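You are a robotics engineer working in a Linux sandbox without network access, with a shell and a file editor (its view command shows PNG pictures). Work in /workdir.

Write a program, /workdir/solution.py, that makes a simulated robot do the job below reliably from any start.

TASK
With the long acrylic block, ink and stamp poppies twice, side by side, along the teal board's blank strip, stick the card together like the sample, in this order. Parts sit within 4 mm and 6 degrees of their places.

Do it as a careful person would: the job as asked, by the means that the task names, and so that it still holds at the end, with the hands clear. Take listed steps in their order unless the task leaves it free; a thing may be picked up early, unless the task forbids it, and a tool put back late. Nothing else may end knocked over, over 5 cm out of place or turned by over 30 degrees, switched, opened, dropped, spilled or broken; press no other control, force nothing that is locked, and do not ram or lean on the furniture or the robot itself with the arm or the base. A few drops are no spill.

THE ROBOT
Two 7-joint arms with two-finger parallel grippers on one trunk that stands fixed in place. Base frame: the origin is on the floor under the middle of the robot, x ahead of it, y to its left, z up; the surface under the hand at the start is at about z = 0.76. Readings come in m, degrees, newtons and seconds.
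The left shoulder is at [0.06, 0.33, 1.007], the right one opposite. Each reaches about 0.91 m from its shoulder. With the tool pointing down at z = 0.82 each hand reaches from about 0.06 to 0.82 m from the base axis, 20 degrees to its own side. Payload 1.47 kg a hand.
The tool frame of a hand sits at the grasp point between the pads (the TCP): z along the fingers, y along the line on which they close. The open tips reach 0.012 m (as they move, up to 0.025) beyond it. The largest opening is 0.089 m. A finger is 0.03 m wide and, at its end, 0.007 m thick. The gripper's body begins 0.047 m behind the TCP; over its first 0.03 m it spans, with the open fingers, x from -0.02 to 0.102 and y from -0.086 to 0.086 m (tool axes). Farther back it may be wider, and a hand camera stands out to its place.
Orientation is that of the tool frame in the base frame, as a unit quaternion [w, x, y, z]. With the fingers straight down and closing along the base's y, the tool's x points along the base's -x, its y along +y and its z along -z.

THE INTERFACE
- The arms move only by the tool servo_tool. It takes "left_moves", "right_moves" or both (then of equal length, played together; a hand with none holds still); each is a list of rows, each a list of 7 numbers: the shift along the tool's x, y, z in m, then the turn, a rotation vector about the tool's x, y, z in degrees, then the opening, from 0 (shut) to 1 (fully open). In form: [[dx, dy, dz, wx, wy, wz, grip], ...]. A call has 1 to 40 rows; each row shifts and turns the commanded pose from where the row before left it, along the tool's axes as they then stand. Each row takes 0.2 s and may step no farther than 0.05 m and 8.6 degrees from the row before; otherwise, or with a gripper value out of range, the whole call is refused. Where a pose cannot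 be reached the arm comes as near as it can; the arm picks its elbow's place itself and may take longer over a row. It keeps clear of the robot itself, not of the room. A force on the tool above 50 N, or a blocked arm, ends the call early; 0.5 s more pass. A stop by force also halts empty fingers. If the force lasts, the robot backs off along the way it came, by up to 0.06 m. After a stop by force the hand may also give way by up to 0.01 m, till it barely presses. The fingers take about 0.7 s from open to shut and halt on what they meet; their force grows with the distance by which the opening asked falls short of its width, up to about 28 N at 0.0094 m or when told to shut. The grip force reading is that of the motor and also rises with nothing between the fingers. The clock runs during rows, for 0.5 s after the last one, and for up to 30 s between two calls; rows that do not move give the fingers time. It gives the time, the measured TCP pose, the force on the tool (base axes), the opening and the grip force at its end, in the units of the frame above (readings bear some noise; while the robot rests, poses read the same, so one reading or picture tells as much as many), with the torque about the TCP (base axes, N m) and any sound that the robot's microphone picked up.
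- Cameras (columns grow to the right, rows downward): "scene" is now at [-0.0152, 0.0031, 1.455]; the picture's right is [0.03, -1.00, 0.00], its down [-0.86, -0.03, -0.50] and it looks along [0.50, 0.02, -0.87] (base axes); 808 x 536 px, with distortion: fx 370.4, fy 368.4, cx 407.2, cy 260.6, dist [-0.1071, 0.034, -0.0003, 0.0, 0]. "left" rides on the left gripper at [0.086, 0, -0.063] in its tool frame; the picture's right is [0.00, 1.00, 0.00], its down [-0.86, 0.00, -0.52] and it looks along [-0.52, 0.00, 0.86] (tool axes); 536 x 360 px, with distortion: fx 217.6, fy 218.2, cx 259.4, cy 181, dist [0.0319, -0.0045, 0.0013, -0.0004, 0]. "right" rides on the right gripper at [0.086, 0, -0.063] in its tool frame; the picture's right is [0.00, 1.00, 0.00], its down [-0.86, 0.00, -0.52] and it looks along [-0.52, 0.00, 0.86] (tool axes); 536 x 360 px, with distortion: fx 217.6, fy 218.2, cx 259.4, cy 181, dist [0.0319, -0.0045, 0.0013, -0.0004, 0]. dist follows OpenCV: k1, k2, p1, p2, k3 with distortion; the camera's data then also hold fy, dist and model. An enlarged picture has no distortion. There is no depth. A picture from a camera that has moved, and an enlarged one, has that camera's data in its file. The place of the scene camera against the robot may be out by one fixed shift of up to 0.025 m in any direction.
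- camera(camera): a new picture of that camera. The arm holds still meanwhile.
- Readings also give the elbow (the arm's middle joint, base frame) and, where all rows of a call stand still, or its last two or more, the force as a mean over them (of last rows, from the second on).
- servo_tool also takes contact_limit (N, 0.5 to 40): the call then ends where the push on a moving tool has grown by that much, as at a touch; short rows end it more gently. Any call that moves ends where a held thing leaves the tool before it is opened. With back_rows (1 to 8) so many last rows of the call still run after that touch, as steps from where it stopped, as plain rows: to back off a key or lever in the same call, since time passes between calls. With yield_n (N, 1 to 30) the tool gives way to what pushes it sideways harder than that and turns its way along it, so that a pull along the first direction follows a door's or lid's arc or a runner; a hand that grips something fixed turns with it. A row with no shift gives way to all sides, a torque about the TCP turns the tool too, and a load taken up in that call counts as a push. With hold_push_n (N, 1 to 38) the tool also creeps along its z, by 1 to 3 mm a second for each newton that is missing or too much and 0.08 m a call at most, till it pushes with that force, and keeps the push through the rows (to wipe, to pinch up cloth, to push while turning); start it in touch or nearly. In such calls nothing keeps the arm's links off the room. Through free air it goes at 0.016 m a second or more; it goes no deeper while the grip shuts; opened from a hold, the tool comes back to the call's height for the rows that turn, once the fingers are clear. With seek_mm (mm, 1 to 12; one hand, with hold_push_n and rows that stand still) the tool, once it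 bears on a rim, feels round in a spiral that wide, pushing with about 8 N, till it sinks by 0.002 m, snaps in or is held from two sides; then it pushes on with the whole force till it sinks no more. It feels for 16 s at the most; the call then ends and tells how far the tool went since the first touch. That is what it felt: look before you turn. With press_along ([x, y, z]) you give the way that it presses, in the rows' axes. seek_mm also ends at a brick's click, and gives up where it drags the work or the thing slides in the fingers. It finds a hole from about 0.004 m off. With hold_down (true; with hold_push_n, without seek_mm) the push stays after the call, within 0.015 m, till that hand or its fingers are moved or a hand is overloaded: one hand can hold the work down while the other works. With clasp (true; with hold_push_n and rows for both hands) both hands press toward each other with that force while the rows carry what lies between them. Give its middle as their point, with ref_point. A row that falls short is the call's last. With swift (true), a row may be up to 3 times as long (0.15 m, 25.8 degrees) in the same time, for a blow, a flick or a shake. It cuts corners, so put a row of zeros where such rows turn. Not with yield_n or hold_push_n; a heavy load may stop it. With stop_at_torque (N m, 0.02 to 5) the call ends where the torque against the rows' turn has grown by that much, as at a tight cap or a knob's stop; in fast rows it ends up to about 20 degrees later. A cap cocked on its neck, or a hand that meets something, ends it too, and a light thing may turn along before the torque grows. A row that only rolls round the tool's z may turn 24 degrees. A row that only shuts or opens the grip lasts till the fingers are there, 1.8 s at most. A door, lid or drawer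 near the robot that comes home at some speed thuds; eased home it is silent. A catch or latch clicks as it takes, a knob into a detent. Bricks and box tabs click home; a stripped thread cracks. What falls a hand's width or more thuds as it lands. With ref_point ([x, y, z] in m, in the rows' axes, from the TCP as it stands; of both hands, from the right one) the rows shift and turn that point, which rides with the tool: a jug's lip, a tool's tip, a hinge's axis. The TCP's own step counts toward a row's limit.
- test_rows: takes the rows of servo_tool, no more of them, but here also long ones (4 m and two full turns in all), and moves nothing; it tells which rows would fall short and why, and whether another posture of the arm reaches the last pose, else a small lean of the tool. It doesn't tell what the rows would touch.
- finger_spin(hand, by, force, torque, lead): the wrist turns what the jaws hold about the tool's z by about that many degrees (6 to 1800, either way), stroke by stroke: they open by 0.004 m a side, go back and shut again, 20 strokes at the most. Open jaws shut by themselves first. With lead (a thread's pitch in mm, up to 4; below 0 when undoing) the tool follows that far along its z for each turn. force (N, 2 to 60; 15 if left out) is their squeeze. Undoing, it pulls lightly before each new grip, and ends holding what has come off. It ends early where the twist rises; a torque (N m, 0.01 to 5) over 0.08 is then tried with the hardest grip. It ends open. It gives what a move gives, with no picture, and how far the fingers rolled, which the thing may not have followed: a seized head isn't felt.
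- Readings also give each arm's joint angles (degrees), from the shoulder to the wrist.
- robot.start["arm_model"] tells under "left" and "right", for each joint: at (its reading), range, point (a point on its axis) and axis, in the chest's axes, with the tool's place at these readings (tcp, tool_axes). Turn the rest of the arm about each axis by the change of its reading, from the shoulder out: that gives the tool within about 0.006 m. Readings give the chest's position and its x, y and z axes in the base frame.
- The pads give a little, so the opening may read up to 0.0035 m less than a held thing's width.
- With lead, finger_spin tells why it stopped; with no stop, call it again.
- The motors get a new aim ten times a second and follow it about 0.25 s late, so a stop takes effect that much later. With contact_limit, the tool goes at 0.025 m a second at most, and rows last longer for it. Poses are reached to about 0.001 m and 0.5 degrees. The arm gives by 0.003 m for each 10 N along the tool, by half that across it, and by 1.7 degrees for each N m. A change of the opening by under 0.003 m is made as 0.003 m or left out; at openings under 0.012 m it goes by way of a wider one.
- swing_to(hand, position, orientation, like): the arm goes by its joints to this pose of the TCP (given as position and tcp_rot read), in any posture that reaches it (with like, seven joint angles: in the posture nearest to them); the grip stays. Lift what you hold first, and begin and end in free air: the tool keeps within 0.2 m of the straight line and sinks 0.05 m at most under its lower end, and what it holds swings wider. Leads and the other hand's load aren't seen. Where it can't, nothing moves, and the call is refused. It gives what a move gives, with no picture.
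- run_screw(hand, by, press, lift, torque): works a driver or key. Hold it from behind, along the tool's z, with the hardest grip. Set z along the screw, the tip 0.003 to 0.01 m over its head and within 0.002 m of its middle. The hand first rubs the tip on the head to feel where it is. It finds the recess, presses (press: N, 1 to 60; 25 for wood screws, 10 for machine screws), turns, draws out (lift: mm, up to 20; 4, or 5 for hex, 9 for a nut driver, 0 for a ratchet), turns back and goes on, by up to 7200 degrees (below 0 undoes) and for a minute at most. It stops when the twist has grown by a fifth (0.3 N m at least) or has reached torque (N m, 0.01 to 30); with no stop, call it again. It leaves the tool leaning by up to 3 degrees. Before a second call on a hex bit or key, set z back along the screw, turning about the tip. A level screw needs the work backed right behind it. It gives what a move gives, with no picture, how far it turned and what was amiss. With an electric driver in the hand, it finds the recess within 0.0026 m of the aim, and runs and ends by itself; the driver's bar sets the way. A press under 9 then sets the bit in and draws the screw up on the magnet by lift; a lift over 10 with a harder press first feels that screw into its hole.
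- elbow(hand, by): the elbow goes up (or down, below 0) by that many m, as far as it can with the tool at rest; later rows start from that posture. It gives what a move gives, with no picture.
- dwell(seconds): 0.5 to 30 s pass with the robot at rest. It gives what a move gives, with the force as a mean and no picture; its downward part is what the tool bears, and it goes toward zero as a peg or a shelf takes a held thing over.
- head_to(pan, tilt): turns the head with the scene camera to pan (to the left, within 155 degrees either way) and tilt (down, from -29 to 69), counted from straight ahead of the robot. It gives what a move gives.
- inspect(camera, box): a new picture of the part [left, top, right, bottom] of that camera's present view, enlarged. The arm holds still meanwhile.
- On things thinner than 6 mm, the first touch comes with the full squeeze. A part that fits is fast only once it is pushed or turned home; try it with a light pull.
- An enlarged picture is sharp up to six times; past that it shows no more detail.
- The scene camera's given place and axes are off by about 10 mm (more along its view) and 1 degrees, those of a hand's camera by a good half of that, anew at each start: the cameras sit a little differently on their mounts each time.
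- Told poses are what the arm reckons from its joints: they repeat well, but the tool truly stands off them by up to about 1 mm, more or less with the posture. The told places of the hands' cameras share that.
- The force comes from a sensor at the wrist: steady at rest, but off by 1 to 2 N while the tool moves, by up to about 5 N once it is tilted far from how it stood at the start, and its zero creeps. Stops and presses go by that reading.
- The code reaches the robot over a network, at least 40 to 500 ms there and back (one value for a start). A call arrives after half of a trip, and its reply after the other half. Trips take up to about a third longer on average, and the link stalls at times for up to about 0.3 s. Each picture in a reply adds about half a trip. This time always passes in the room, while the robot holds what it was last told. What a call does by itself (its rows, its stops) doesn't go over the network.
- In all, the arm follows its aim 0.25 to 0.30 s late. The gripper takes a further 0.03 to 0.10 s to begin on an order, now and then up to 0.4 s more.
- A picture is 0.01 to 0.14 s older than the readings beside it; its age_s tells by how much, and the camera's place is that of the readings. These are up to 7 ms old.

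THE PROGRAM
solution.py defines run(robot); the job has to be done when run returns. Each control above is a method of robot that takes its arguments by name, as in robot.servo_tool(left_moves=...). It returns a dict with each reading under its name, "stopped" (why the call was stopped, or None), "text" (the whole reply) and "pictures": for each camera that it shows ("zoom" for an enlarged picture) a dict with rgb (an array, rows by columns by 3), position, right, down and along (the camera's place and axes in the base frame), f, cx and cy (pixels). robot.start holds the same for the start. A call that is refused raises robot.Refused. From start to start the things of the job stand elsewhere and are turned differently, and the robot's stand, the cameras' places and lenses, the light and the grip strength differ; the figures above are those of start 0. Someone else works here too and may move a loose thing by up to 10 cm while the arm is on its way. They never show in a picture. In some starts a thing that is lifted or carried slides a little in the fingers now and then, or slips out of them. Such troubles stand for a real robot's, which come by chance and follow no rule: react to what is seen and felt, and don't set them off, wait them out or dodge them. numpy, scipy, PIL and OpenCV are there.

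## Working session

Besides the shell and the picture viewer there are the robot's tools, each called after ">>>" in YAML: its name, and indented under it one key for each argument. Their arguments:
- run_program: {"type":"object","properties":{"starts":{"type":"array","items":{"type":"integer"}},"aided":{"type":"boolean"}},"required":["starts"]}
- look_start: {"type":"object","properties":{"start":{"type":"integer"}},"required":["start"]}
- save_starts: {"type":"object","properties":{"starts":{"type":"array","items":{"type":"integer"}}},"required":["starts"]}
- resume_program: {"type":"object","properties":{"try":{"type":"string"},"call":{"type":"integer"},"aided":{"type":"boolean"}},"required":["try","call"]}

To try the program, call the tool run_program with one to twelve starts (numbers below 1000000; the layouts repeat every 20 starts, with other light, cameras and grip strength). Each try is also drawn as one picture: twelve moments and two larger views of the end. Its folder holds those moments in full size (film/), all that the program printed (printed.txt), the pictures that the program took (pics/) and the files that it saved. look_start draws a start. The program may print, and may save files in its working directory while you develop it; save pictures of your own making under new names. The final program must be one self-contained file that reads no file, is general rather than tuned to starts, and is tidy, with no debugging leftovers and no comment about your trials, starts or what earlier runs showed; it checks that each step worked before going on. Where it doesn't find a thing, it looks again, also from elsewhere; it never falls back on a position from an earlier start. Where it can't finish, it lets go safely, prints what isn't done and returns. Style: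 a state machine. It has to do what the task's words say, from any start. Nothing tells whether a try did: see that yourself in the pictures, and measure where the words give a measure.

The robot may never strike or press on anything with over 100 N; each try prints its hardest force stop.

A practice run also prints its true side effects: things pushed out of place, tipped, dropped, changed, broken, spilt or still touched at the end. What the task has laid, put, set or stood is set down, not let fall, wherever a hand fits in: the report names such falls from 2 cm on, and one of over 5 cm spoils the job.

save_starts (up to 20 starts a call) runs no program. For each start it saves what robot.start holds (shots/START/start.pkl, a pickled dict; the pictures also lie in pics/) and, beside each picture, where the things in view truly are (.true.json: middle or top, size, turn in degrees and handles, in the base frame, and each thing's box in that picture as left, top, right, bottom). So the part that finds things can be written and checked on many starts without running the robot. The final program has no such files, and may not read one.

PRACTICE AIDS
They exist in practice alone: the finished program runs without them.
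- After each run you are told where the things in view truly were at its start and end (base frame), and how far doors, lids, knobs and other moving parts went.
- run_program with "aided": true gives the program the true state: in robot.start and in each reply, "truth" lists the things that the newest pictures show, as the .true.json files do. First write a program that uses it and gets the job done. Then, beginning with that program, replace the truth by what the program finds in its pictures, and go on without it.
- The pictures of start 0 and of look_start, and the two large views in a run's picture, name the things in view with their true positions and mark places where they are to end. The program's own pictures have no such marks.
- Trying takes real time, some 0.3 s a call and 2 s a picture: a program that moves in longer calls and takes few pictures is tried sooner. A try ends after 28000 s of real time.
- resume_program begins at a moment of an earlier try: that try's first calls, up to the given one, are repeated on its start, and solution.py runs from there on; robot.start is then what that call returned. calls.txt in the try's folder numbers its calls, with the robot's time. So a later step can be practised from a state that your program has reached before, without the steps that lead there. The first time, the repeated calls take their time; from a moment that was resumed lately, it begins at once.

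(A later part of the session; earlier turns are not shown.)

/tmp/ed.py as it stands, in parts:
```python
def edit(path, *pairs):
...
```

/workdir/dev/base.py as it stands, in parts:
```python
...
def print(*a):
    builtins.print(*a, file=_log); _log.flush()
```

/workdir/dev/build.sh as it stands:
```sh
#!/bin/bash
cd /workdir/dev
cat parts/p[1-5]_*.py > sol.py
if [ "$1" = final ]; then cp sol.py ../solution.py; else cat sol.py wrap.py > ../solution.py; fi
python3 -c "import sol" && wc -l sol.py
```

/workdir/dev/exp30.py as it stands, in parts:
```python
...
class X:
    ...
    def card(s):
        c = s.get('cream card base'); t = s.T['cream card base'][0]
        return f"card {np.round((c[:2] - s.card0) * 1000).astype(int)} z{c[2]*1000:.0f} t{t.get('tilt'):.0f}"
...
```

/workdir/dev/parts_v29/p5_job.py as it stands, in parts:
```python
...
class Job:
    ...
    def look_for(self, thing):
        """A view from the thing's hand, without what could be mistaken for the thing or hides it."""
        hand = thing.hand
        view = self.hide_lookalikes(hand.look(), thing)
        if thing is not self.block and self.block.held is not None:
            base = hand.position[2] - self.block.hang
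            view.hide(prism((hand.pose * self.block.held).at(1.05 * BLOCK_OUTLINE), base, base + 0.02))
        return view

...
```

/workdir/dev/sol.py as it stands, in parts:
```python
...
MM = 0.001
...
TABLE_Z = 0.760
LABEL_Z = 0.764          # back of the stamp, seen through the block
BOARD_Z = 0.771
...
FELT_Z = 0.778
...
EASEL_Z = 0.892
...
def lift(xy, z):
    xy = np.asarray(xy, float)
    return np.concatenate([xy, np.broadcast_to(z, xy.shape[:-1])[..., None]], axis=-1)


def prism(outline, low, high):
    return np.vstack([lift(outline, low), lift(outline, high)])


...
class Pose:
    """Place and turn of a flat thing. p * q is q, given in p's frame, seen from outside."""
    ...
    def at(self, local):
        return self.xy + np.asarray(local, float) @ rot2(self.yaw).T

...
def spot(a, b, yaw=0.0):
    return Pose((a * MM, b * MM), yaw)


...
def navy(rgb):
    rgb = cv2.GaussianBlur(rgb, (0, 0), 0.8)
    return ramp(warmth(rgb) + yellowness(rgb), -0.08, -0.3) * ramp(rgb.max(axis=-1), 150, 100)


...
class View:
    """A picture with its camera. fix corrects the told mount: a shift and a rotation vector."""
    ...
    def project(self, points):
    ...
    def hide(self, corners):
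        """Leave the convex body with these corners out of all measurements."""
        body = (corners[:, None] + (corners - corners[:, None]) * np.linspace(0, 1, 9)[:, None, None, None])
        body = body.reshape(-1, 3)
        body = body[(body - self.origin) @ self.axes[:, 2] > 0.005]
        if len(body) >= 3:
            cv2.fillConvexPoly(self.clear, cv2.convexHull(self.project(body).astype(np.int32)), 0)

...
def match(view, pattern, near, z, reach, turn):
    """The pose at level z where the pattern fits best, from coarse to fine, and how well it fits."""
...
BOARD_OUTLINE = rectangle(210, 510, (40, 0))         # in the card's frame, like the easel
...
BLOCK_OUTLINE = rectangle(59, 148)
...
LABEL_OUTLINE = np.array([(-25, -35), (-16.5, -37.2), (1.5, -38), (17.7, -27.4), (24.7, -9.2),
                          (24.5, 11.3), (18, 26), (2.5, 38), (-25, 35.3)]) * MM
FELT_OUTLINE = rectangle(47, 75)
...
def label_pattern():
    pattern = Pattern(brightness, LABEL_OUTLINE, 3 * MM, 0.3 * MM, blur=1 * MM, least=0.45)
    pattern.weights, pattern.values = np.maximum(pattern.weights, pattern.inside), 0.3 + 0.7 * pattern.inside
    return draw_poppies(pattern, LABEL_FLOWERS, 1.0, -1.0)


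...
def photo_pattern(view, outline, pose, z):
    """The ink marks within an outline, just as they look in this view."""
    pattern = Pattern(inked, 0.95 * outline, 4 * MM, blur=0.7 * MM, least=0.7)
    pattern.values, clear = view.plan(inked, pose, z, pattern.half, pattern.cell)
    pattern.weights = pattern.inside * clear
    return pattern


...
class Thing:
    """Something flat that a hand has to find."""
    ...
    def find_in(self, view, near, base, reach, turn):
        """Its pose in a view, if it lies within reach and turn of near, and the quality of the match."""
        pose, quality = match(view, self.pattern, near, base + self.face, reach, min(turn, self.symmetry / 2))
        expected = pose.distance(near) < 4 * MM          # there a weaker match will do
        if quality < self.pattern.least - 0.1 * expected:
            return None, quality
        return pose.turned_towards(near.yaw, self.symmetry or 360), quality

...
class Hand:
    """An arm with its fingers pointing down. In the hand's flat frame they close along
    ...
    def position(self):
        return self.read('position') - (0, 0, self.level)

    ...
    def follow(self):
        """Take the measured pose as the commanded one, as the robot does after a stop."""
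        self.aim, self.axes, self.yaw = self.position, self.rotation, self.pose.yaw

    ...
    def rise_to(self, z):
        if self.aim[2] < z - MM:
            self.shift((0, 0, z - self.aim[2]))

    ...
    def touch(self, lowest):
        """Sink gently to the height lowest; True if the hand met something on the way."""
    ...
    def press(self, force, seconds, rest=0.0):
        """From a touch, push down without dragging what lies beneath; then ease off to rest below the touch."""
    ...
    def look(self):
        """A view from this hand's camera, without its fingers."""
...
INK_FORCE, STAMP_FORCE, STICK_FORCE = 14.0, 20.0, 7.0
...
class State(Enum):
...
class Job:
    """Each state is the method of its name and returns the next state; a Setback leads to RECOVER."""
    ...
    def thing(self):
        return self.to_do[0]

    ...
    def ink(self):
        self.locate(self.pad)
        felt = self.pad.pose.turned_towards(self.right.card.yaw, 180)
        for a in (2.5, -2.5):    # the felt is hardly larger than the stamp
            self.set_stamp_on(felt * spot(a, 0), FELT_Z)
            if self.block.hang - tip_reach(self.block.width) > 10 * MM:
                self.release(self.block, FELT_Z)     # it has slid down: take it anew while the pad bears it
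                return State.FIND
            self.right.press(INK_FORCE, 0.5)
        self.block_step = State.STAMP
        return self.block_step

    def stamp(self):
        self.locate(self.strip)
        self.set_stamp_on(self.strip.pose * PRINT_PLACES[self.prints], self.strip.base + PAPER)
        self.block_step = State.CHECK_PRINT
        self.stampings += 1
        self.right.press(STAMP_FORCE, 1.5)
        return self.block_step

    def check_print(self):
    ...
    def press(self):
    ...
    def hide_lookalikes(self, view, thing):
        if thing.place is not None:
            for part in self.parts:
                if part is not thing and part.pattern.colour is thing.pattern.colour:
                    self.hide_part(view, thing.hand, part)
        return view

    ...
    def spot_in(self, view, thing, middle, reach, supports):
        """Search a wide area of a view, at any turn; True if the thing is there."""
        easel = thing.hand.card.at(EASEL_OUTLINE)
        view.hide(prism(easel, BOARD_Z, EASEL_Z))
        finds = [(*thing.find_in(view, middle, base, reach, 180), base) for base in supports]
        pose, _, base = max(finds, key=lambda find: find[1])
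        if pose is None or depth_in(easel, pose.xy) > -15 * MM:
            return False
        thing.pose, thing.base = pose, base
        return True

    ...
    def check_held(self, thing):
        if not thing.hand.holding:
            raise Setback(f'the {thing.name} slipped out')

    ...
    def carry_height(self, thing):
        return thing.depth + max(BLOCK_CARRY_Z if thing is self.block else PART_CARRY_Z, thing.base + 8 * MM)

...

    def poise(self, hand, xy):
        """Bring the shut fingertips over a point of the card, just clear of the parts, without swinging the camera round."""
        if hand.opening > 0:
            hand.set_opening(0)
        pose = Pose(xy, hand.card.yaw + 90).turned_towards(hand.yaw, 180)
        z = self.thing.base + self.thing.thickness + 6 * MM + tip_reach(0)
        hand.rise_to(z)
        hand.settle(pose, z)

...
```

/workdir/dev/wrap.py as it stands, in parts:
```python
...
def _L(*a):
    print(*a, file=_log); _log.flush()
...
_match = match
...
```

```bash
cd /workdir && sed -n 48,78p runs/092_start7/log.txt | cut -c1-170; cat dev/pics.py | head -40; ls runs/092_start7/pics | head -8; ls runs/094_start7/pics
```

```text
   pic 16 call 49
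   see ink pad (407.9,-283.8,-4.8) q 0.89 near (410.7,-272.6,-4.6) base 760.0 card (64.1,-342.7,-4.7)
   pic 17 call 51
   see ink pad (407.5,-284.3,-4.5) q 0.90 near (407.9,-283.8,-4.8) base 760.0 card (63.6,-343.2,-4.4)
FIND acrylic block call 51 t 75.6 cpu 6
   pic 18 call 54
   see acrylic block (590.2,-326.1,-178.0) q 0.75 near (585.1,-312.6,-177.6) base 760.0 card (246.4,-384.6,-177.9)
   pic 19 call 57
   pic 20 call 60
   see acrylic block (590.2,-326.1,-178.0) q 0.76 near (590.2,-326.1,-178.0) base 760.0 card (246.4,-384.6,-177.9)
   see acrylic block (590.5,-326.1,-178.0) q 0.75 near (590.2,-326.1,-178.0) base 760.0 card (246.7,-384.6,-177.9)
   see acrylic block (590.0,-321.7,-177.6) q 0.53 near (590.2,-326.1,-178.0) base 771.0 card (246.3,-380.2,-177.5)
   see acrylic block (590.3,-319.5,-177.6) q 0.53 near (590.2,-326.1,-178.0) base 771.0 card (246.5,-378.0,-177.5)
   see acrylic block (590.1,-321.0,-177.0) q 0.48 near (590.2,-326.1,-178.0) base 772.6 card (246.4,-379.5,-176.9)
   see acrylic block (590.2,-318.3,-177.0) q 0.48 near (590.2,-326.1,-178.0) base 772.6 card (246.4,-376.8,-176.9)
   see acrylic block None q 0.41 near (590.2,-326.1,-178.0) base 775.0
   see acrylic block None q 0.41 near (590.2,-326.1,-178.0) base 775.0
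   see acrylic block None q 0.33 near (590.2,-326.1,-178.0) base 778.8
   see acrylic block None q 0.33 near (590.2,-326.1,-178.0) base 778.8
   see acrylic block None q 0.30 near (590.2,-326.1,-178.0) base 781.2
   see acrylic block None q 0.30 near (590.2,-326.1,-178.0) base 781.2
   pic 21 call 63
   see acrylic block (589.9,-326.2,-178.0) q 0.73 near (590.5,-326.1,-178.0) base 760.0 card (246.1,-384.7,-177.9)
PICK acrylic block call 63 t 90.8 cpu 8
   settle off [0.0, 0.2, 0.1] yaw -0.0 n 68 j7 -95.7
   touch False at [589.2, -326.0, 785.6] tip 772.4 low 786.0 F [0.2, 0.0, 0.1]
   open 0.0 gap 59.2 gf 27.2 at [589.6, -325.8, 786.5] F [-0.7, -0.2, 2.6]
   pic 22 call 71
   held (0.3,-1.5,-89.5) hang 26.5 gap 59.2 gf 27.2
   held (0.3,-1.5,-89.5) hang 26.5 gap 59.2 gf 27.2
      true long acrylic block: (589, -326, 811, 92, 0)
import sys,glob,cv2,numpy as np,os
d=sys.argv[1]; calls=[int(x) for x in sys.argv[2].split(',')]; w=int(sys.argv[3]) if len(sys.argv)>3 else 536; cols=int(sys.argv[4]) if len(sys.argv)>4 else 3
ims=[]
for c in calls:
    f=sorted(glob.glob(f'{d}/pics/*.png'),key=lambda f:int(os.path.basename(f).split('_')[0]))[c+2]; im=cv2.imread(f); s=min(w/im.shape[1],w*0.672/im.shape[0])
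    im=cv2.resize(im,None,fx=s,fy=s,interpolation=cv2.INTER_AREA); o=np.zeros((int(w*0.672)+1,w+1,3),np.uint8); o[:im.shape[0],:im.shape[1]]=im
    cv2.putText(o,str(c),(4,16),0,0.55,(0,255,255),2); ims.append(o)
while len(ims)%cols and len(ims)>cols: ims.append(ims[0]*0)
cv2.imwrite('/tmp/a.png',np.vstack([np.hstack(ims[i:i+cols]) for i in range(0,len(ims),cols)]))
000_left.json
000_left.png
000_right.json
000_right.png
000_scene.json
000_scene.png
006_scene.json
006_scene.png
170_right.json
170_right.png
171_right.json
171_right.png
174_right.json
174_right.png
176_right.json
176_right.png
179_right.json
179_right.png
```

```bash
cd /workdir/dev && cat ../runs/092_start7/pics/$(ls ../runs/092_start7/pics | grep right.json | sed -n 5p) | head -c 900; echo; cat > /tmp/t_peel.py <<'EOF'
import sys,glob,os,json,pickle; sys.path.insert(0,'/workdir/dev')
from sol import *
def load(d,n):
    f=sorted(glob.glob(f'{d}/pics/*.png'),key=lambda f:int(os.path.basename(f).split('_')[0]))[n+2]
    j=json.load(open(f[:-4]+'.json')); j['rgb']=cv2.imread(f)[...,::-1].copy(); return j
def handview(d,n,cal):
    fix,level,_=cal['right']; p=load(d,n)
    ax=np.array([p['right'],p['down'],p['along']]).T
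    told=np.array([[0,1,0],[-0.86,0,-0.52],[-0.52,0,0.86]]).T
    R=Rotation.from_matrix(ax@np.linalg.inv(told)); pos=np.array(p['position'])-(0,0,level)
    tcp=pos-R.apply((0.086,0,-0.063)); x,y,_=R.apply((-1,0,0))
    return View({**p,'position':pos},fix),Pose(tcp[:2],np.degrees(np.arctan2(y,x))),tcp[2]
d='/workdir/runs/092_start7'; cal=pickle.load(open(d+'/cal.pkl','rb'))
v,_,_=handview(d,21,cal)
photo=photo_pattern(v,LABEL_OUTLINE,Pose((.5899,-.3262),-178),LABEL_Z)
for n in (25,27,35,37,38):
    v,hp,z=handview(d,n,cal); near=hp*spot(0,0,-89.5)
    print(n,round(z*1000,1),[(round(zz*1000),round(match(v,photo,near,zz-0.0285+0.004,0.014,6)[1],2)) for zz in (0.8068,0.8128,0.8188,z)])
EOF
python3 /tmp/t_peel.py
```

```text
{"position": [0.4145, 0.0657, 0.9971], "right": [0.1701, -0.9854, -0.0035], "down": [-0.8431, -0.1474, 0.5172], "along": [-0.5102, -0.0849, -0.8559], "f": 217.6, "cx": 259.4, "cy": 181.0, "fy": 218.2, "dist": [0.0319, -0.0045, 0.0013, -0.0004, 0], "model": "radial", "age_s": 0.051}
25 828.2 [(807, 0.22), (813, 0.26), (819, 0.47), (828, 0.94)]
27 829.0 [(807, 0.22), (813, 0.26), (819, 0.46), (829, 0.94)]
35 830.2 [(807, 0.23), (813, 0.24), (819, 0.41), (830, 0.93)]
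37 829.3 [(807, 0.95), (813, 0.7), (819, 0.39), (829, 0.2)]
38 813.0 [(807, 0.93), (813, 0.57), (819, 0.28), (813, 0.56)]
```

```bash
cd /workdir/dev && cat >> /tmp/t_peel.py <<'EOF'
ims=[]
for n,p in ((42,Pose((.3051,-.1619),0.5)),(44,Pose((.4263,-.1465),3.4))):
    v,hp,z=handview(d,n,cal); im=v.picture['rgb'][...,::-1].copy()
    cv2.polylines(im,[v.project(lift(p.at(FELT_OUTLINE),0.7725)).astype(np.int32)],True,(0,255,255),1)
    m=(navy(v.picture['rgb'].astype(np.float32))*255).astype(np.uint8)
    ims.append(np.vstack([im,cv2.cvtColor(m,cv2.COLOR_GRAY2BGR)]))
cv2.imwrite('/tmp/a.png',np.hstack(ims))
EOF
python3 /tmp/t_peel.py >/dev/null
```

```text
(no output)
```

View /tmp/a.png

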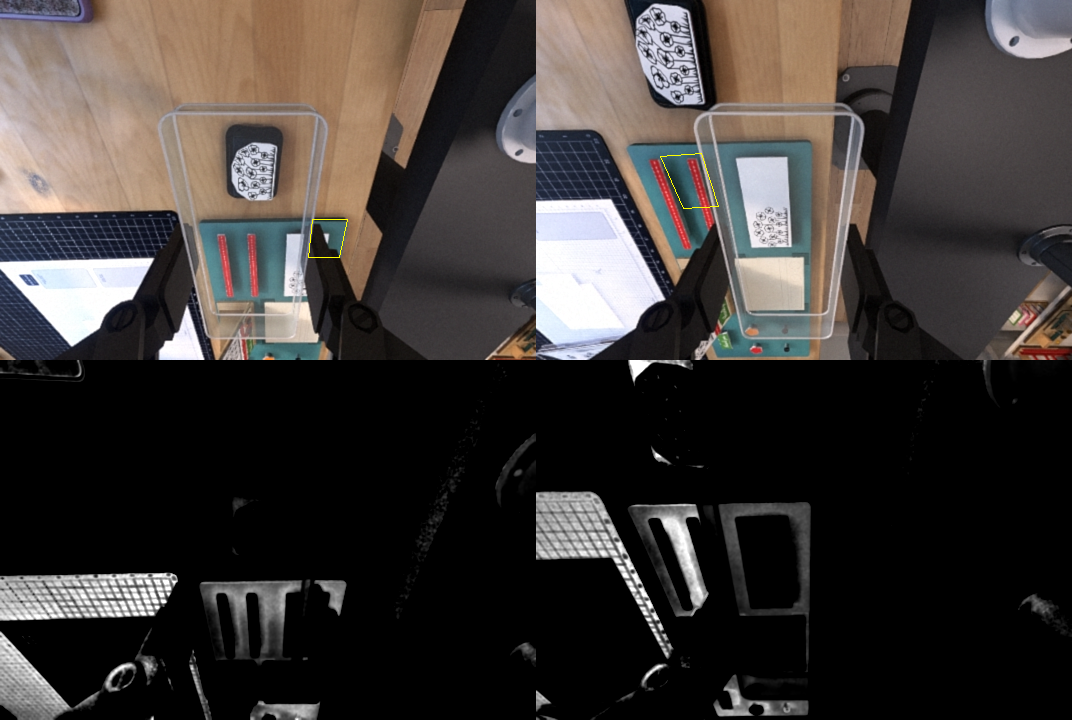

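```bash
cd /workdir/dev && cp -r parts parts_v94 && PYTHONPATH=/workdir/dev python3 - <<'EOF'
from ed import edit
edit('parts/p5_job.py',
("""            self.right.press(INK_FORCE, 0.5)
""", """            if not self.press_stamp(INK_FORCE, 0.5):
                return State.FINISH
"""),
("""        self.right.press(STAMP_FORCE, 1.5)
        return self.block_step
""", """        return self.block_step if self.press_stamp(STAMP_FORCE, 1.5) else State.FINISH
"""),
("""    def poise(self, hand, xy):
""", """    def press_stamp(self, force, seconds):
        \"\"\"From a touch, press the stamp down and lift the block, until the stamp comes up with it; True if it does.\"\"\"
        hand, block = self.right, self.block
        low = hand.position[2]
        for _ in range(3):
            hand.press(force, seconds)
            hand.rise_to(self.carry_height(block))
            self.check_held(block)
            view, near = hand.look(), hand.pose * block.held
            resting, lifted = (match(view, self.label_photo, near, z - block.hang + block.face, 0.014, 6)[1]
                               for z in (low, hand.position[2]))
            if resting < max(lifted, self.label_photo.least):
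                return True
            if not hand.touch(low - 4 * MM):
                break
        self.flaws.append('the stamp has come off the block')
        return False

    def poise(self, hand, xy):
"""),
("""        view.hide(prism(easel, BOARD_Z, EASEL_Z))
        finds""", """        view.hide(prism(easel, BOARD_Z, EASEL_Z))
        if thing is self.pad:                        # in shadow, the board looks like its felt
            view.hide(prism(thing.hand.card.at(BOARD_OUTLINE), TABLE_Z, BOARD_Z))
        finds"""),
)
EOF
cat >> wrap.py <<'EOF'
if hasattr(Job, 'press_stamp'):
    _ps = Job.press_stamp
    def _p2(j, force, seconds):
        global match
        m, qs = match, []
        def spy(*a):
            r = _match(*a); qs.append(round(r[1], 2)); return r
        match = spy
        try: r = _ps(j, force, seconds)
        finally: match = m
        _L(f'PEEL {r} {qs}')
        return r
    Job.press_stamp = _p2
EOF
./build.sh; awk 'length>120' sol.py | head; diff <(cat parts_v74/p*.py) sol.py
```

```text
1448 sol.py
        pose, _ = thing.find_in(self.hide_lookalikes(hand.look(), thing), hand.pose * thing.held, thing.base, 8 * MM, 12)
        poses = [place * spot(*change) for change in sorted(changes, key=lambda change: np.dot((1, 0, 0.3), np.abs(change)))]
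        """Bring the shut fingertips over a point of the card, just clear of the parts, without swinging the camera round."""
9a10
> from itertools import product
22a24
> BRACKET_Z = 0.775        # the corners that hold the card on the board
368a371,372
> BRACKET_OUTLINES = [rectangle(*size, np.multiply(middle, corner)) for corner in product((1, -1), repeat=2)
>                     for size, middle in (((26, 7), (48, 73.5)), ((7, 26), (57.5, 63.5)))]
437a442
>     lane: int = 18               # its way along the board, in mm along a: clear of the easel and of stands' edges
486c491
<     border = dict(press_spots=(35, -35), slack=60)
---
>     border = dict(press_spots=(35, -35), slack=60, lane=40)
493c498
<              press_spots=(35, -35), slack=40),
---
>              press_spots=(35, -35), slack=40, lane=-8),
509c514,516
< TIPS_EDGE = 4 * MM                                   # from their middle to the edge of their flat end
---
> TIPS_EDGE = 4 * MM                                   # from their middle to the edge of their flat end ...
> TIPS_CORNER = 13 * MM                                # ... and to its corners
> UPRIGHT = (0, 0)
521,522c528,530
< def downward(yaw):
<     return Rotation.from_euler('yz', (180, yaw), degrees=True)
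---
> def downward(yaw, lean=UPRIGHT):
>     """The tool's axes at this turn, leaning by so much about the two axes of the hand's flat frame."""
>     return Rotation.from_euler('yxz', (180 + lean[1], lean[0], yaw), degrees=True)
535c543
<         self.tare, self.parked, self.leaning = np.zeros(3), False, False
---
>         self.tare, self.parked, self.leaning = np.zeros(3), False, UPRIGHT
587,589c595,597
<         """Go upright in straight lines through (pose, height) waypoints."""
<         if self.leaning:
<             self.lean(np.zeros(3))
---
>         """Go in straight lines through (pose, height) waypoints; upright, unless a load was gripped leaning."""
>         if self.leaning != UPRIGHT and not self.holding:
>             self.lean(UPRIGHT)
599c607
<             self.send([self.row_to(point[:3], downward(point[3])) for point in stretch])
---
>             self.send([self.row_to(point[:3], downward(point[3], self.leaning)) for point in stretch])
606,607c614,615
<     def lean(self, turn):
<         """Tilt about the fingertips, by this rotation vector from upright."""
---
>     def lean(self, angles):
>         """Tilt about the fingertips, to these angles from upright."""
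610c618
<         goal = Rotation.from_rotvec(turn, degrees=True) * downward(self.yaw)
---
>         goal = downward(self.yaw, angles)
612c620
<         self.leaning = True
---
>         self.leaning = self.leaning if angles == UPRIGHT else angles
614c622
<         self.leaning = bool(np.any(turn))
---
>         self.leaning = angles
682c690
<         self.yaw, self.parked = yaw, True
---
>         self.yaw, self.parked, self.leaning = yaw, True, UPRIGHT
704d711
< LANE = 18 * MM           # parts travel along this line of the card, clear of easel and stands
705a713
> TOLERANCE = 4 * MM, 6    # of a place, in distance and turn
706a715,716
> PINCH_LEAN = 12.0        # of a hand that takes a part off a flat top: the fingers' corners reach under its edge ...
> PINCH_SINK = 2.6 * MM    # ... and are kept down by aiming so much deeper
812c822
<             if not self.in_place(thing, 4 * MM, 6):
---
>             if not self.in_place(thing, *TOLERANCE):
818c828
<         if gap < GAP / 2 and not thing.brushed:
---
>         if gap < GAP / 2 and not thing.brushed and thing is not self.strip:
821c831
<         return State.PRESS if self.in_place(thing, 3 * MM, straight) or thing.nudges >= MOST_NUDGES else State.NUDGE
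---
>         return State.PRESS if self.in_place(thing, 3 * MM, straight) else State.NUDGE
829a840
>         pinch = thing.thickness == PAPER and (thing.base < STAND_Z or len(thing.failed_grips) > 1)
831d841
<         swing = tip_reach(thing.width) - tip_reach(hand.opening)         # the tips sink as they close
833c843,849
<         hand.settle(pose, top + 5 * MM)
---
>         if pinch:
>             top += 2 * MM
>             hand.settle(pose * Pose((-0.8 * TIPS_CORNER, 0)), top + 6 * MM)
>             hand.lean((0, PINCH_LEAN))
>             pose = hand.pose
>         else:
>             hand.settle(pose, top + 5 * MM)
835c851,852
<             if hand.position[2] + swing > top - (12 * MM if thing is self.block else MM):
---
>             swing = tip_reach(thing.width) - tip_reach(hand.opening)     # the tips sink as they close
>             if hand.position[2] + swing > top - (12 * MM if thing is self.block else -MM):
837c854
<             hand.shift((0, 0, swing))
---
>             hand.shift((0, 0, swing - pinch * PINCH_SINK))
842c859,860
<         thing.held, thing.hang, thing.brushed = pose.inverse() * thing.pose, hand.position[2] - thing.base, False
---
>         thing.held, thing.hang = pose.inverse() * thing.pose, hand.position[2] - thing.base
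>         thing.brushed, thing.nudges = False, 0
845a864,865
>         if pinch:
>             self.lift_alone(thing)
857c877,878
<             self.right.press(INK_FORCE, 0.5)
---
>             if not self.press_stamp(INK_FORCE, 0.5):
>                 return State.FINISH
866,867c887
<         self.right.press(STAMP_FORCE, 1.5)
<         return self.block_step
---
>         return self.block_step if self.press_stamp(STAMP_FORCE, 1.5) else State.FINISH
927a948
>         on_neighbour = clearance(part.pose.at(part.outline), neighbours) < -MM
932,933c953,955
<             if error > MM and clearance(aim.at(start + TIPS_OUTLINE), neighbours) > MM:
<                 self.sweep(aim.at(start), aim.at(end), part.base + 0.8 * MM)
---
>             room = clearance(aim.at(start + TIPS_OUTLINE), neighbours) > MM
>             if error > MM and (room or on_neighbour) and part.nudges <= MOST_NUDGES:
>                 self.sweep(aim.at(start), aim.at(end), (part.base if room else part.place_z + PAPER) + 0.8 * MM)
936c958
<         return State.PRESS
---
>         return State.PRESS if self.in_place(part, *TOLERANCE) else State.PICK
940d961
<         a_axis, b_axis = rot2(hand.card.yaw).T
942,943c963,964
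<             self.poise(hand, part.pose.at((0, b * MM)) + TIPS_EDGE * a_axis)
<             hand.lean(lift(-LEAN * b_axis, 0))
---
>             self.poise(hand, part.pose.at((0, b * MM)) + rot2(hand.card.yaw) @ (TIPS_EDGE, 0))
>             hand.lean((-LEAN * np.sign(wrap(hand.yaw - hand.card.yaw)), 0))
972c993,996
<         return State.FIND if self.to_do else State.FINISH
---
>         if not self.to_do:
>             return State.FINISH
>         self.thing.stuck = False
>         return State.FIND
1151a1176,1177
>         if thing is self.pad:                        # in shadow, the board looks like its felt
>             view.hide(prism(thing.hand.card.at(BOARD_OUTLINE), TABLE_Z, BOARD_Z))
1172c1198
<         for base in SUPPORTS:
---
>         for base in (base for base in SUPPORTS if base > self.floor_under(thing) - MM):
1212c1238
<             if not found.close_to(place, 4 * MM, 6):
---
>             if not found.close_to(place, *TOLERANCE):
1244a1271,1277
>     def floor_under(self, thing):
>         """The highest level that is sure to lie under a thing's middle."""
>         card = thing.hand.card
>         levels = [(card.at(BOARD_OUTLINE), BOARD_Z), (card.at(CARD_OUTLINE), CARD_Z)]
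>         levels += [(outline, CARD_Z + PAPER) for outline in self.stuck_outlines(thing.hand) if not thing.stuck]
>         return max((z for outline, z in levels if depth_in(outline, thing.pose.xy) > 4 * MM), default=TABLE_Z)
> 
1257a1291,1292
>         if thing.base < BRACKET_Z - MM or thing.failed_grips:
>             in_the_way += [hand.card.at(outline) for outline in BRACKET_OUTLINES]
1304c1339
<             hand.move(*((hand.card * Pose((LANE, end.xy[1]), end.yaw), z) for end in (here, there)))
---
>             hand.move(*((hand.card * Pose((thing.lane * MM, end.xy[1]), end.yaw), z) for end in (here, there)))
1324a1360,1377
>     def press_stamp(self, force, seconds):
>         """From a touch, press the stamp down and lift the block, until the stamp comes up with it; True if it does."""
>         hand, block = self.right, self.block
>         low = hand.position[2]
>         for _ in range(3):
>             hand.press(force, seconds)
>             hand.rise_to(self.carry_height(block))
>             self.check_held(block)
>             view, near = hand.look(), hand.pose * block.held
>             resting, lifted = (match(view, self.label_photo, near, z - block.hang + block.face, 0.014, 6)[1]
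>                                for z in (low, hand.position[2]))
>             if resting < max(lifted, self.label_photo.least):
>                 return True
>             if not hand.touch(low - 4 * MM):
>                 break
>         self.flaws.append('the stamp has come off the block')
>         return False
> 
1359a1413,1438
> 
>     def lift_alone(self, part):
>         """Lift a part gently off a flat top; put it down again if it is held fast or the card comes up with it."""
>         hand, low = part.hand, part.hand.position[2]
>         held_fast = hand.shift((0, 0, self.carry_height(part) - hand.aim[2]), contact_limit=15.0)
>         if held_fast or not self.card_stays(part, hand.position[2] - low):
>             hand.touch(low - MM)
>             self.release(part, part.base)
>             if self.strip.stuck and self.strip not in self.to_do:
>                 self.to_do.insert(1, self.strip)     # it may have come loose
>             raise Setback(f'the {part.name} does not come up alone')
> 
>     def card_stays(self, part, rise):
>         """With a part just lifted by rise: True unless the card or its strip is seen to have risen too."""
>         hand = part.hand
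>         if clearance(part.pose.at(part.outline), [hand.card.at(CARD_OUTLINE)]) > 0:
>             return True
>         view = self.look_past_load(hand)
>         layers = [(self.card_pattern, hand.card, CARD_Z)]
>         if self.strip.stuck:
>             layers.append((self.strip.pattern, self.seen_by(hand, self.strip), CARD_Z + PAPER))
>         for pattern, pose, z in layers:
>             resting, *lifted = (match(view, pattern, pose, z + share * rise, 4 * MM, 2)[1] for share in (0, 0.5, 1))
>             if resting < max(lifted) - 0.02:
>                 return False
>         return True
```

```bash
cd /workdir/dev && python3 - <<'EOF'
import pickle,numpy as np
cal=pickle.load(open('/workdir/runs/092_start7/cal.pkl','rb'))['right']
open('exp43.py','w').write(f'''
out = open('exp.txt', 'w')
def log(*a): print(*a, file=out, flush=True)
def run(robot):
    j = Job(robot); h = j.right; h.opening = 0.0; h.yaw = -184; h.fix = np.array({list(map(float,cal[0]))}); h.level = {float(cal[1])}; h.follow()
    j.block = Thing('acrylic block', h, label_pattern(), BLOCK_OUTLINE, 360, Pose(), TABLE_Z, face=LABEL_Z - TABLE_Z, thickness=0.02, bite=16 * MM)
    j.block.held, j.block.hang = spot(0, 0.4, -89.4), 0.0285
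    def show(tag):
        T = robot.camera(camera='right').get('truth', [])
        log(tag, np.round(h.position * 1000, 1), [(t['name'][:9], [round(v * 1000) for v in t['centre']]) for t in T if t['name'][:7] in ('poppy f', 'long ac')])
    j.label_photo = photo_pattern(h.look(), LABEL_OUTLINE, Pose((0.4085, -0.2784), (h.pose * j.block.held).yaw), FELT_Z + 4 * MM)
    show('start')
    press, calls = h.press, []
    def first_skipped(force, seconds):
        calls.append(force)
        if len(calls) > 1: press(force, seconds)
    h.press = first_skipped
    position = Hand.position
    class Low(Hand):
        @property
        def position(self):
            self.__class__ = Hand
            return np.array((0, 0, 0.8068))
    h.__class__ = Low
    log('result', j.press_stamp(14, 0.5), calls, j.flaws); show('end')
''')
EOF
cat sol.py exp43.py > ../solution.py
```

```text
(no output)
```

>>> resume_program:
  try: "092_start7"
  call: 143
  aided: true

```text
start 7: the program ran to its end; ended at 191 s after 14 calls; force stops 0; side effects: none; picture: runs/095_start7/film.png
truly, at the start (base frame, m): long acrylic block middle [0.592, -0.325, 0.772], turned 92.0 degrees; blank strip middle [0.337, -0.112, 0.78], turned -90.0 degrees; red dotted border middle [0.415, -0.112, 0.78], turned -90.0 degrees; red dotted border middle [0.457, -0.112, 0.78], turned -90.0 degrees; green banner middle [0.453, 0.22, 0.78], turned -90.0 degrees; red paper poppy middle [0.393, 0.258, 0.78], turned -90.0 degrees; orange paper poppy middle [0.393, 0.186, 0.78], turned -90.0 degrees; black poppy centre middle [0.329, 0.258, 0.781], turned -90.0 degrees; black poppy centre middle [0.329, 0.186, 0.781], turned -90.0 degrees; sample card easel middle [0.454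, 0.06, 0.831], turned -90.0 degrees; teal layout board middle [0.385, 0.06, 0.769], turned -90.0 degrees; cream card base middle [0.345, 0.06, 0.772], turned -90.0 degrees; grid paper middle [0.686, 0.098, 0.763], its own corners [[0.547, 0.314, 0.763], [0.546, -0.118, 0.763], [0.825, -0.119, 0.763], [0.826, 0.313, 0.763]], 100% lying open; folded white card base middle [0.704, 0.122, 0.764], its own corners [[0.653, 0.192, 0.765], [0.653, 0.052, 0.765], [0.653, 0.052, 0.764], [0.653, 0.192, 0.764]], 52% lying open; poppy stamp case lid middle [0.749, 0.3, 0.777], turned to -0.0 degrees (shut 0.0, open 184.0); black ink pad middle [0.408, -0.281, 0.769], turned -5.0 degrees
truly, at the end (base frame, m): long acrylic block middle [0.403, -0.278, 0.811], turned -94.0 degrees; blank strip middle [0.337, -0.112, 0.78], turned -90.0 degrees; red dotted border middle [0.415, -0.112, 0.78], turned -90.0 degrees; red dotted border middle [0.457, -0.112, 0.78], turned -90.0 degrees; green banner middle [0.453, 0.22, 0.78], turned -90.0 degrees; red paper poppy middle [0.393, 0.258, 0.78], turned -90.0 degrees; orange paper poppy middle [0.393, 0.186, 0.78], turned -90.0 degrees; black poppy centre middle [0.329, 0.258, 0.781], turned -90.0 degrees; black poppy centre middle [0.329, 0.186, 0.781], turned -90.0 degrees; poppy field cling stamp middle [0.408, -0.278, 0.802], turned 86.0 degrees; black ink pad middle [0.408, -0.28, 0.769], turned -5.0 degrees; teal layout board middle [0.385, 0.06, 0.769], turned -90.0 degrees; sample card easel middle [0.454, 0.06, 0.831], turned -90.0 degrees; cream card base middle [0.345, 0.06, 0.772], turned -90.0 degrees; sponge middle [0.73, -0.43, 0.776]; black ink pad lid middle [0.784, -0.292, 0.766], turned -87.0 degrees
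truly, parts that move: poppy stamp case lid turns from 0 (shut) to 184 (open) degrees: -0 at the start, -0 to -0 on the way, -0 at the end
```

```bash
cd /workdir && cp dev/final_v74.py solution.py; cat runs/095_start7/exp.txt runs/095_start7/printed.txt | cut -c1-330
```

```text
start [ 403.5 -278.6  828.8] [('long acry', [404, -277, 812]), ('poppy fie', [408, -278, 780])]
result True [14, 14] []
end [ 402.7 -279.5  828.1] [('long acry', [403, -278, 811]), ('poppy fie', [408, -278, 802])]
```

```bash
cd /workdir/dev && PYTHONPATH=/workdir/dev python3 - <<'EOF'
from ed import edit
edit('parts/p5_job.py',
("""        pose, _ = thing.find_in(self.hide_lookalikes(hand.look(), thing), hand.pose * thing.held, thing.base, 8 * MM, 12)
""", """        view = self.hide_lookalikes(hand.look(), thing)
        pose, _ = thing.find_in(view, hand.pose * thing.held, thing.base, 8 * MM, 12)
"""),
("""        poses = [place * spot(*change) for change in sorted(changes, key=lambda change: np.dot((1, 0, 0.3), np.abs(change)))]
""", """        changes.sort(key=lambda change: np.dot((1, 0, 0.3), np.abs(change)))
        poses = [place * spot(*change) for change in changes]
"""),
("""Bring the shut fingertips over a point of the card, just clear of the parts, without swinging the camera round.""",
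 """Bring the shut fingertips just over a point of the card, without swinging the camera round."""),
("""From a touch, press the stamp down and lift the block, until the stamp comes up with it; True if it does.""",
 """From a touch, press the stamp down and lift the block; again if the stamp stays behind. True once it is up."""),
)
EOF
./build.sh final; awk 'length>120' sol.py; python3 -m pyflakes ../solution.py 2>/dev/null; cp ../solution.py cand_v96.py; cat judge.py; cat /tmp/j74.py | head -20
```

```text
1450 sol.py
        """From a touch, press the stamp down and lift the block; again if the stamp stays behind. True once it is up."""
import sys
sys.path.insert(0,'/workdir/dev')
from ds import *
GO=[(13.5,0),(-20.5,0),(47.5,0),(-40,32),(-40,-21),(-40,-52),(-40,-21),(-40,-52)]
def judge(run, data):
    tiles=[]
    for s,(card_xy,truth) in data.items():
        d=f'/workdir/runs/{run}_start{s}'
        fix,lev,card0=cal(d,card_xy)
        n=len(files(d))-3
        v=View(load(d,n),fix)
        near=Pose(np.array(truth[0][:2])-(0.0135,0),truth[0][2]+90)
        off=np.array(card_xy)-card0.xy           # hand's reckoning against the truth
        near=Pose(near.xy-off,0.5*near.yaw)
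        for (x,y,yaw),o in zip(truth,[STRIP_OUTLINE,BORDER_OUTLINE,BORDER_OUTLINE,BANNER_OUTLINE,POPPY_OUTLINE,POPPY_OUTLINE]):
            v.hide(prism(Pose(np.array((x,y))-off,yaw+90).at(o),CARD_Z,CARD_Z+PAPER))
        c=None
        for da in (0,1,-1,2,-2):
            c=c or fit_card(v,near*spot(da,0))
        if c is None: print(s,'no fit'); continue
        end=Pose(c.xy+off,c.yaw-card0.yaw)
        out=[]
        for (x,y,yaw),g in zip(truth,GO):
            e=end.local((x,y))*1000-g; out.append((np.hypot(*e),yaw+90-end.yaw))
        print(s,'card moved',np.round((end.xy-card_xy)*1000,1),round(end.yaw,1),'| mm',' '.join(f'{a:.1f}' for a,b in out),'| deg',' '.join(f'{b:.0f}' for a,b in out))
        # the strip with its prints, from a higher view
        best=None
        for i in range(n,n-60,-1):
            p=load(d,i)
            if 'left' not in p['name']: continue
            w=View(p,fix); a,b=np.meshgrid(np.linspace(62,-62,248),np.linspace(78,-78,312),indexing='ij')
            px=w.project(lift(c.at(np.stack([a,b],-1)*MM),CARD_Z+PAPER)).astype(np.float32)
            img=cv2.remap(p['rgb'],px,None,cv2.INTER_LINEAR); dark=(img.max(-1)<45).mean()
            if best is None or (i>n-6 and dark<best[0]): best=(dark,img)
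        img=best[1].copy(); cv2.putText(img,str(s),(4,16),0,0.6,(255,255,0),2); tiles.append(img)
    while len(tiles)%4: tiles.append(np.zeros_like(tiles[0]))
    cv2.imwrite('/tmp/a.png',np.vstack([np.hstack(tiles[i:i+4]) for i in range(0,len(tiles),4)])[...,::-1])
import sys; sys.path.insert(0,'/workdir/dev')
from judge import *
judge('074',{
50:((.345,-.04),[(.357,-.04,-90),(.321,-.04,-90),(.391,-.04,-90),(.303,-.009,-90),(.302,-.061,-91),(.302,-.092,-89),(.303,-.061,-91),(.302,-.092,-91)]),
51:((.295,.16),[(.305,.16,-90),(.269,.159,-90),(.34,.159,-90),(.25,.192,-90),(.251,.14,-89),(.25,.108,-91),(.251,.139,-89),(.249,.107,-84)]),
52:((.295,.06),[(.308,.06,-91),(.273,.06,-92),(.344,.06,-92),(.254,.092,-90),(.254,.039,-90),(.253,.008,-91),(.254,.038,-90),(.253,.008,-90)]),
53:((.345,-.04),[(.359,-.039,-91),(.324,-.04,-92),(.395,-.04,-91),(.306,-.008,-90),(.305,-.061,-90),(.303,-.093,-91),(.305,-.061,-89),(.303,-.092,-90)]),
54:((.345,.11),[(.355,.11,-89),(.319,.108,-90),(.39,.11,-89),(.3,.141,-90),(.3,.088,-90),(.3,.058,-90),(.3,.088,-90),(.3,.056,-90)]),
55:((.295,.06),[(.31,.06,-90),(.275,.061,-90),(.345,.061,-90),(.255,.093,-90),(.256,.039,-92),(.255,.007,-93),(.256,.039,-90),(.256,.008,-91)]),
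56:((.395,.06),[(.409,.06,-90),(.374,.059,-89),(.445,.061,-89),(.356,.093,-90),(.355,.038,-90),(.355,.007,-92),(.356,.038,-91),(.356,.007,-91)]),
57:((.395,.01),[(.404,.01,-90),(.368,.009,-90),(.439,.01,-90),(.35,.042,-90),(.349,-.011,-90),(.349,-.044,-92),(.35,-.011,-90),(.349,-.043,-89)]),
58:((.445,.01),[(.457,.009,-89),(.422,.01,-89),(.492,.01,-88),(.404,.042,-89),(.402,-.011,-89),(.403,-.042,-89),(.404,-.011,-90),(.404,-.042,-91)]),
59:((.345,.01),[(.356,.01,-90),(.321,.01,-90),(.392,.01,-90),(.304,.043,-91),(.302,-.012,-92),(.301,-.043,-91),(.302,-.013,-89),(.302,-.043,-90)]),
})
```

```bash
cd /workdir/dev && PYTHONPATH=/workdir/dev python3 - <<'EOF'
from ed import edit
edit('parts/p5_job.py',
("""From a touch, press the stamp down and lift the block; again if the stamp stays behind. True once it is up.""",
 """From a touch, press and lift the block, again if its stamp stays behind; True once the stamp is up."""),
)
EOF
./build.sh final; awk 'length>120' sol.py; cp ../solution.py cand_v96.py; grep -c "log\|pickle\|open(" ../solution.py
```

```text
1450 sol.py
1
```

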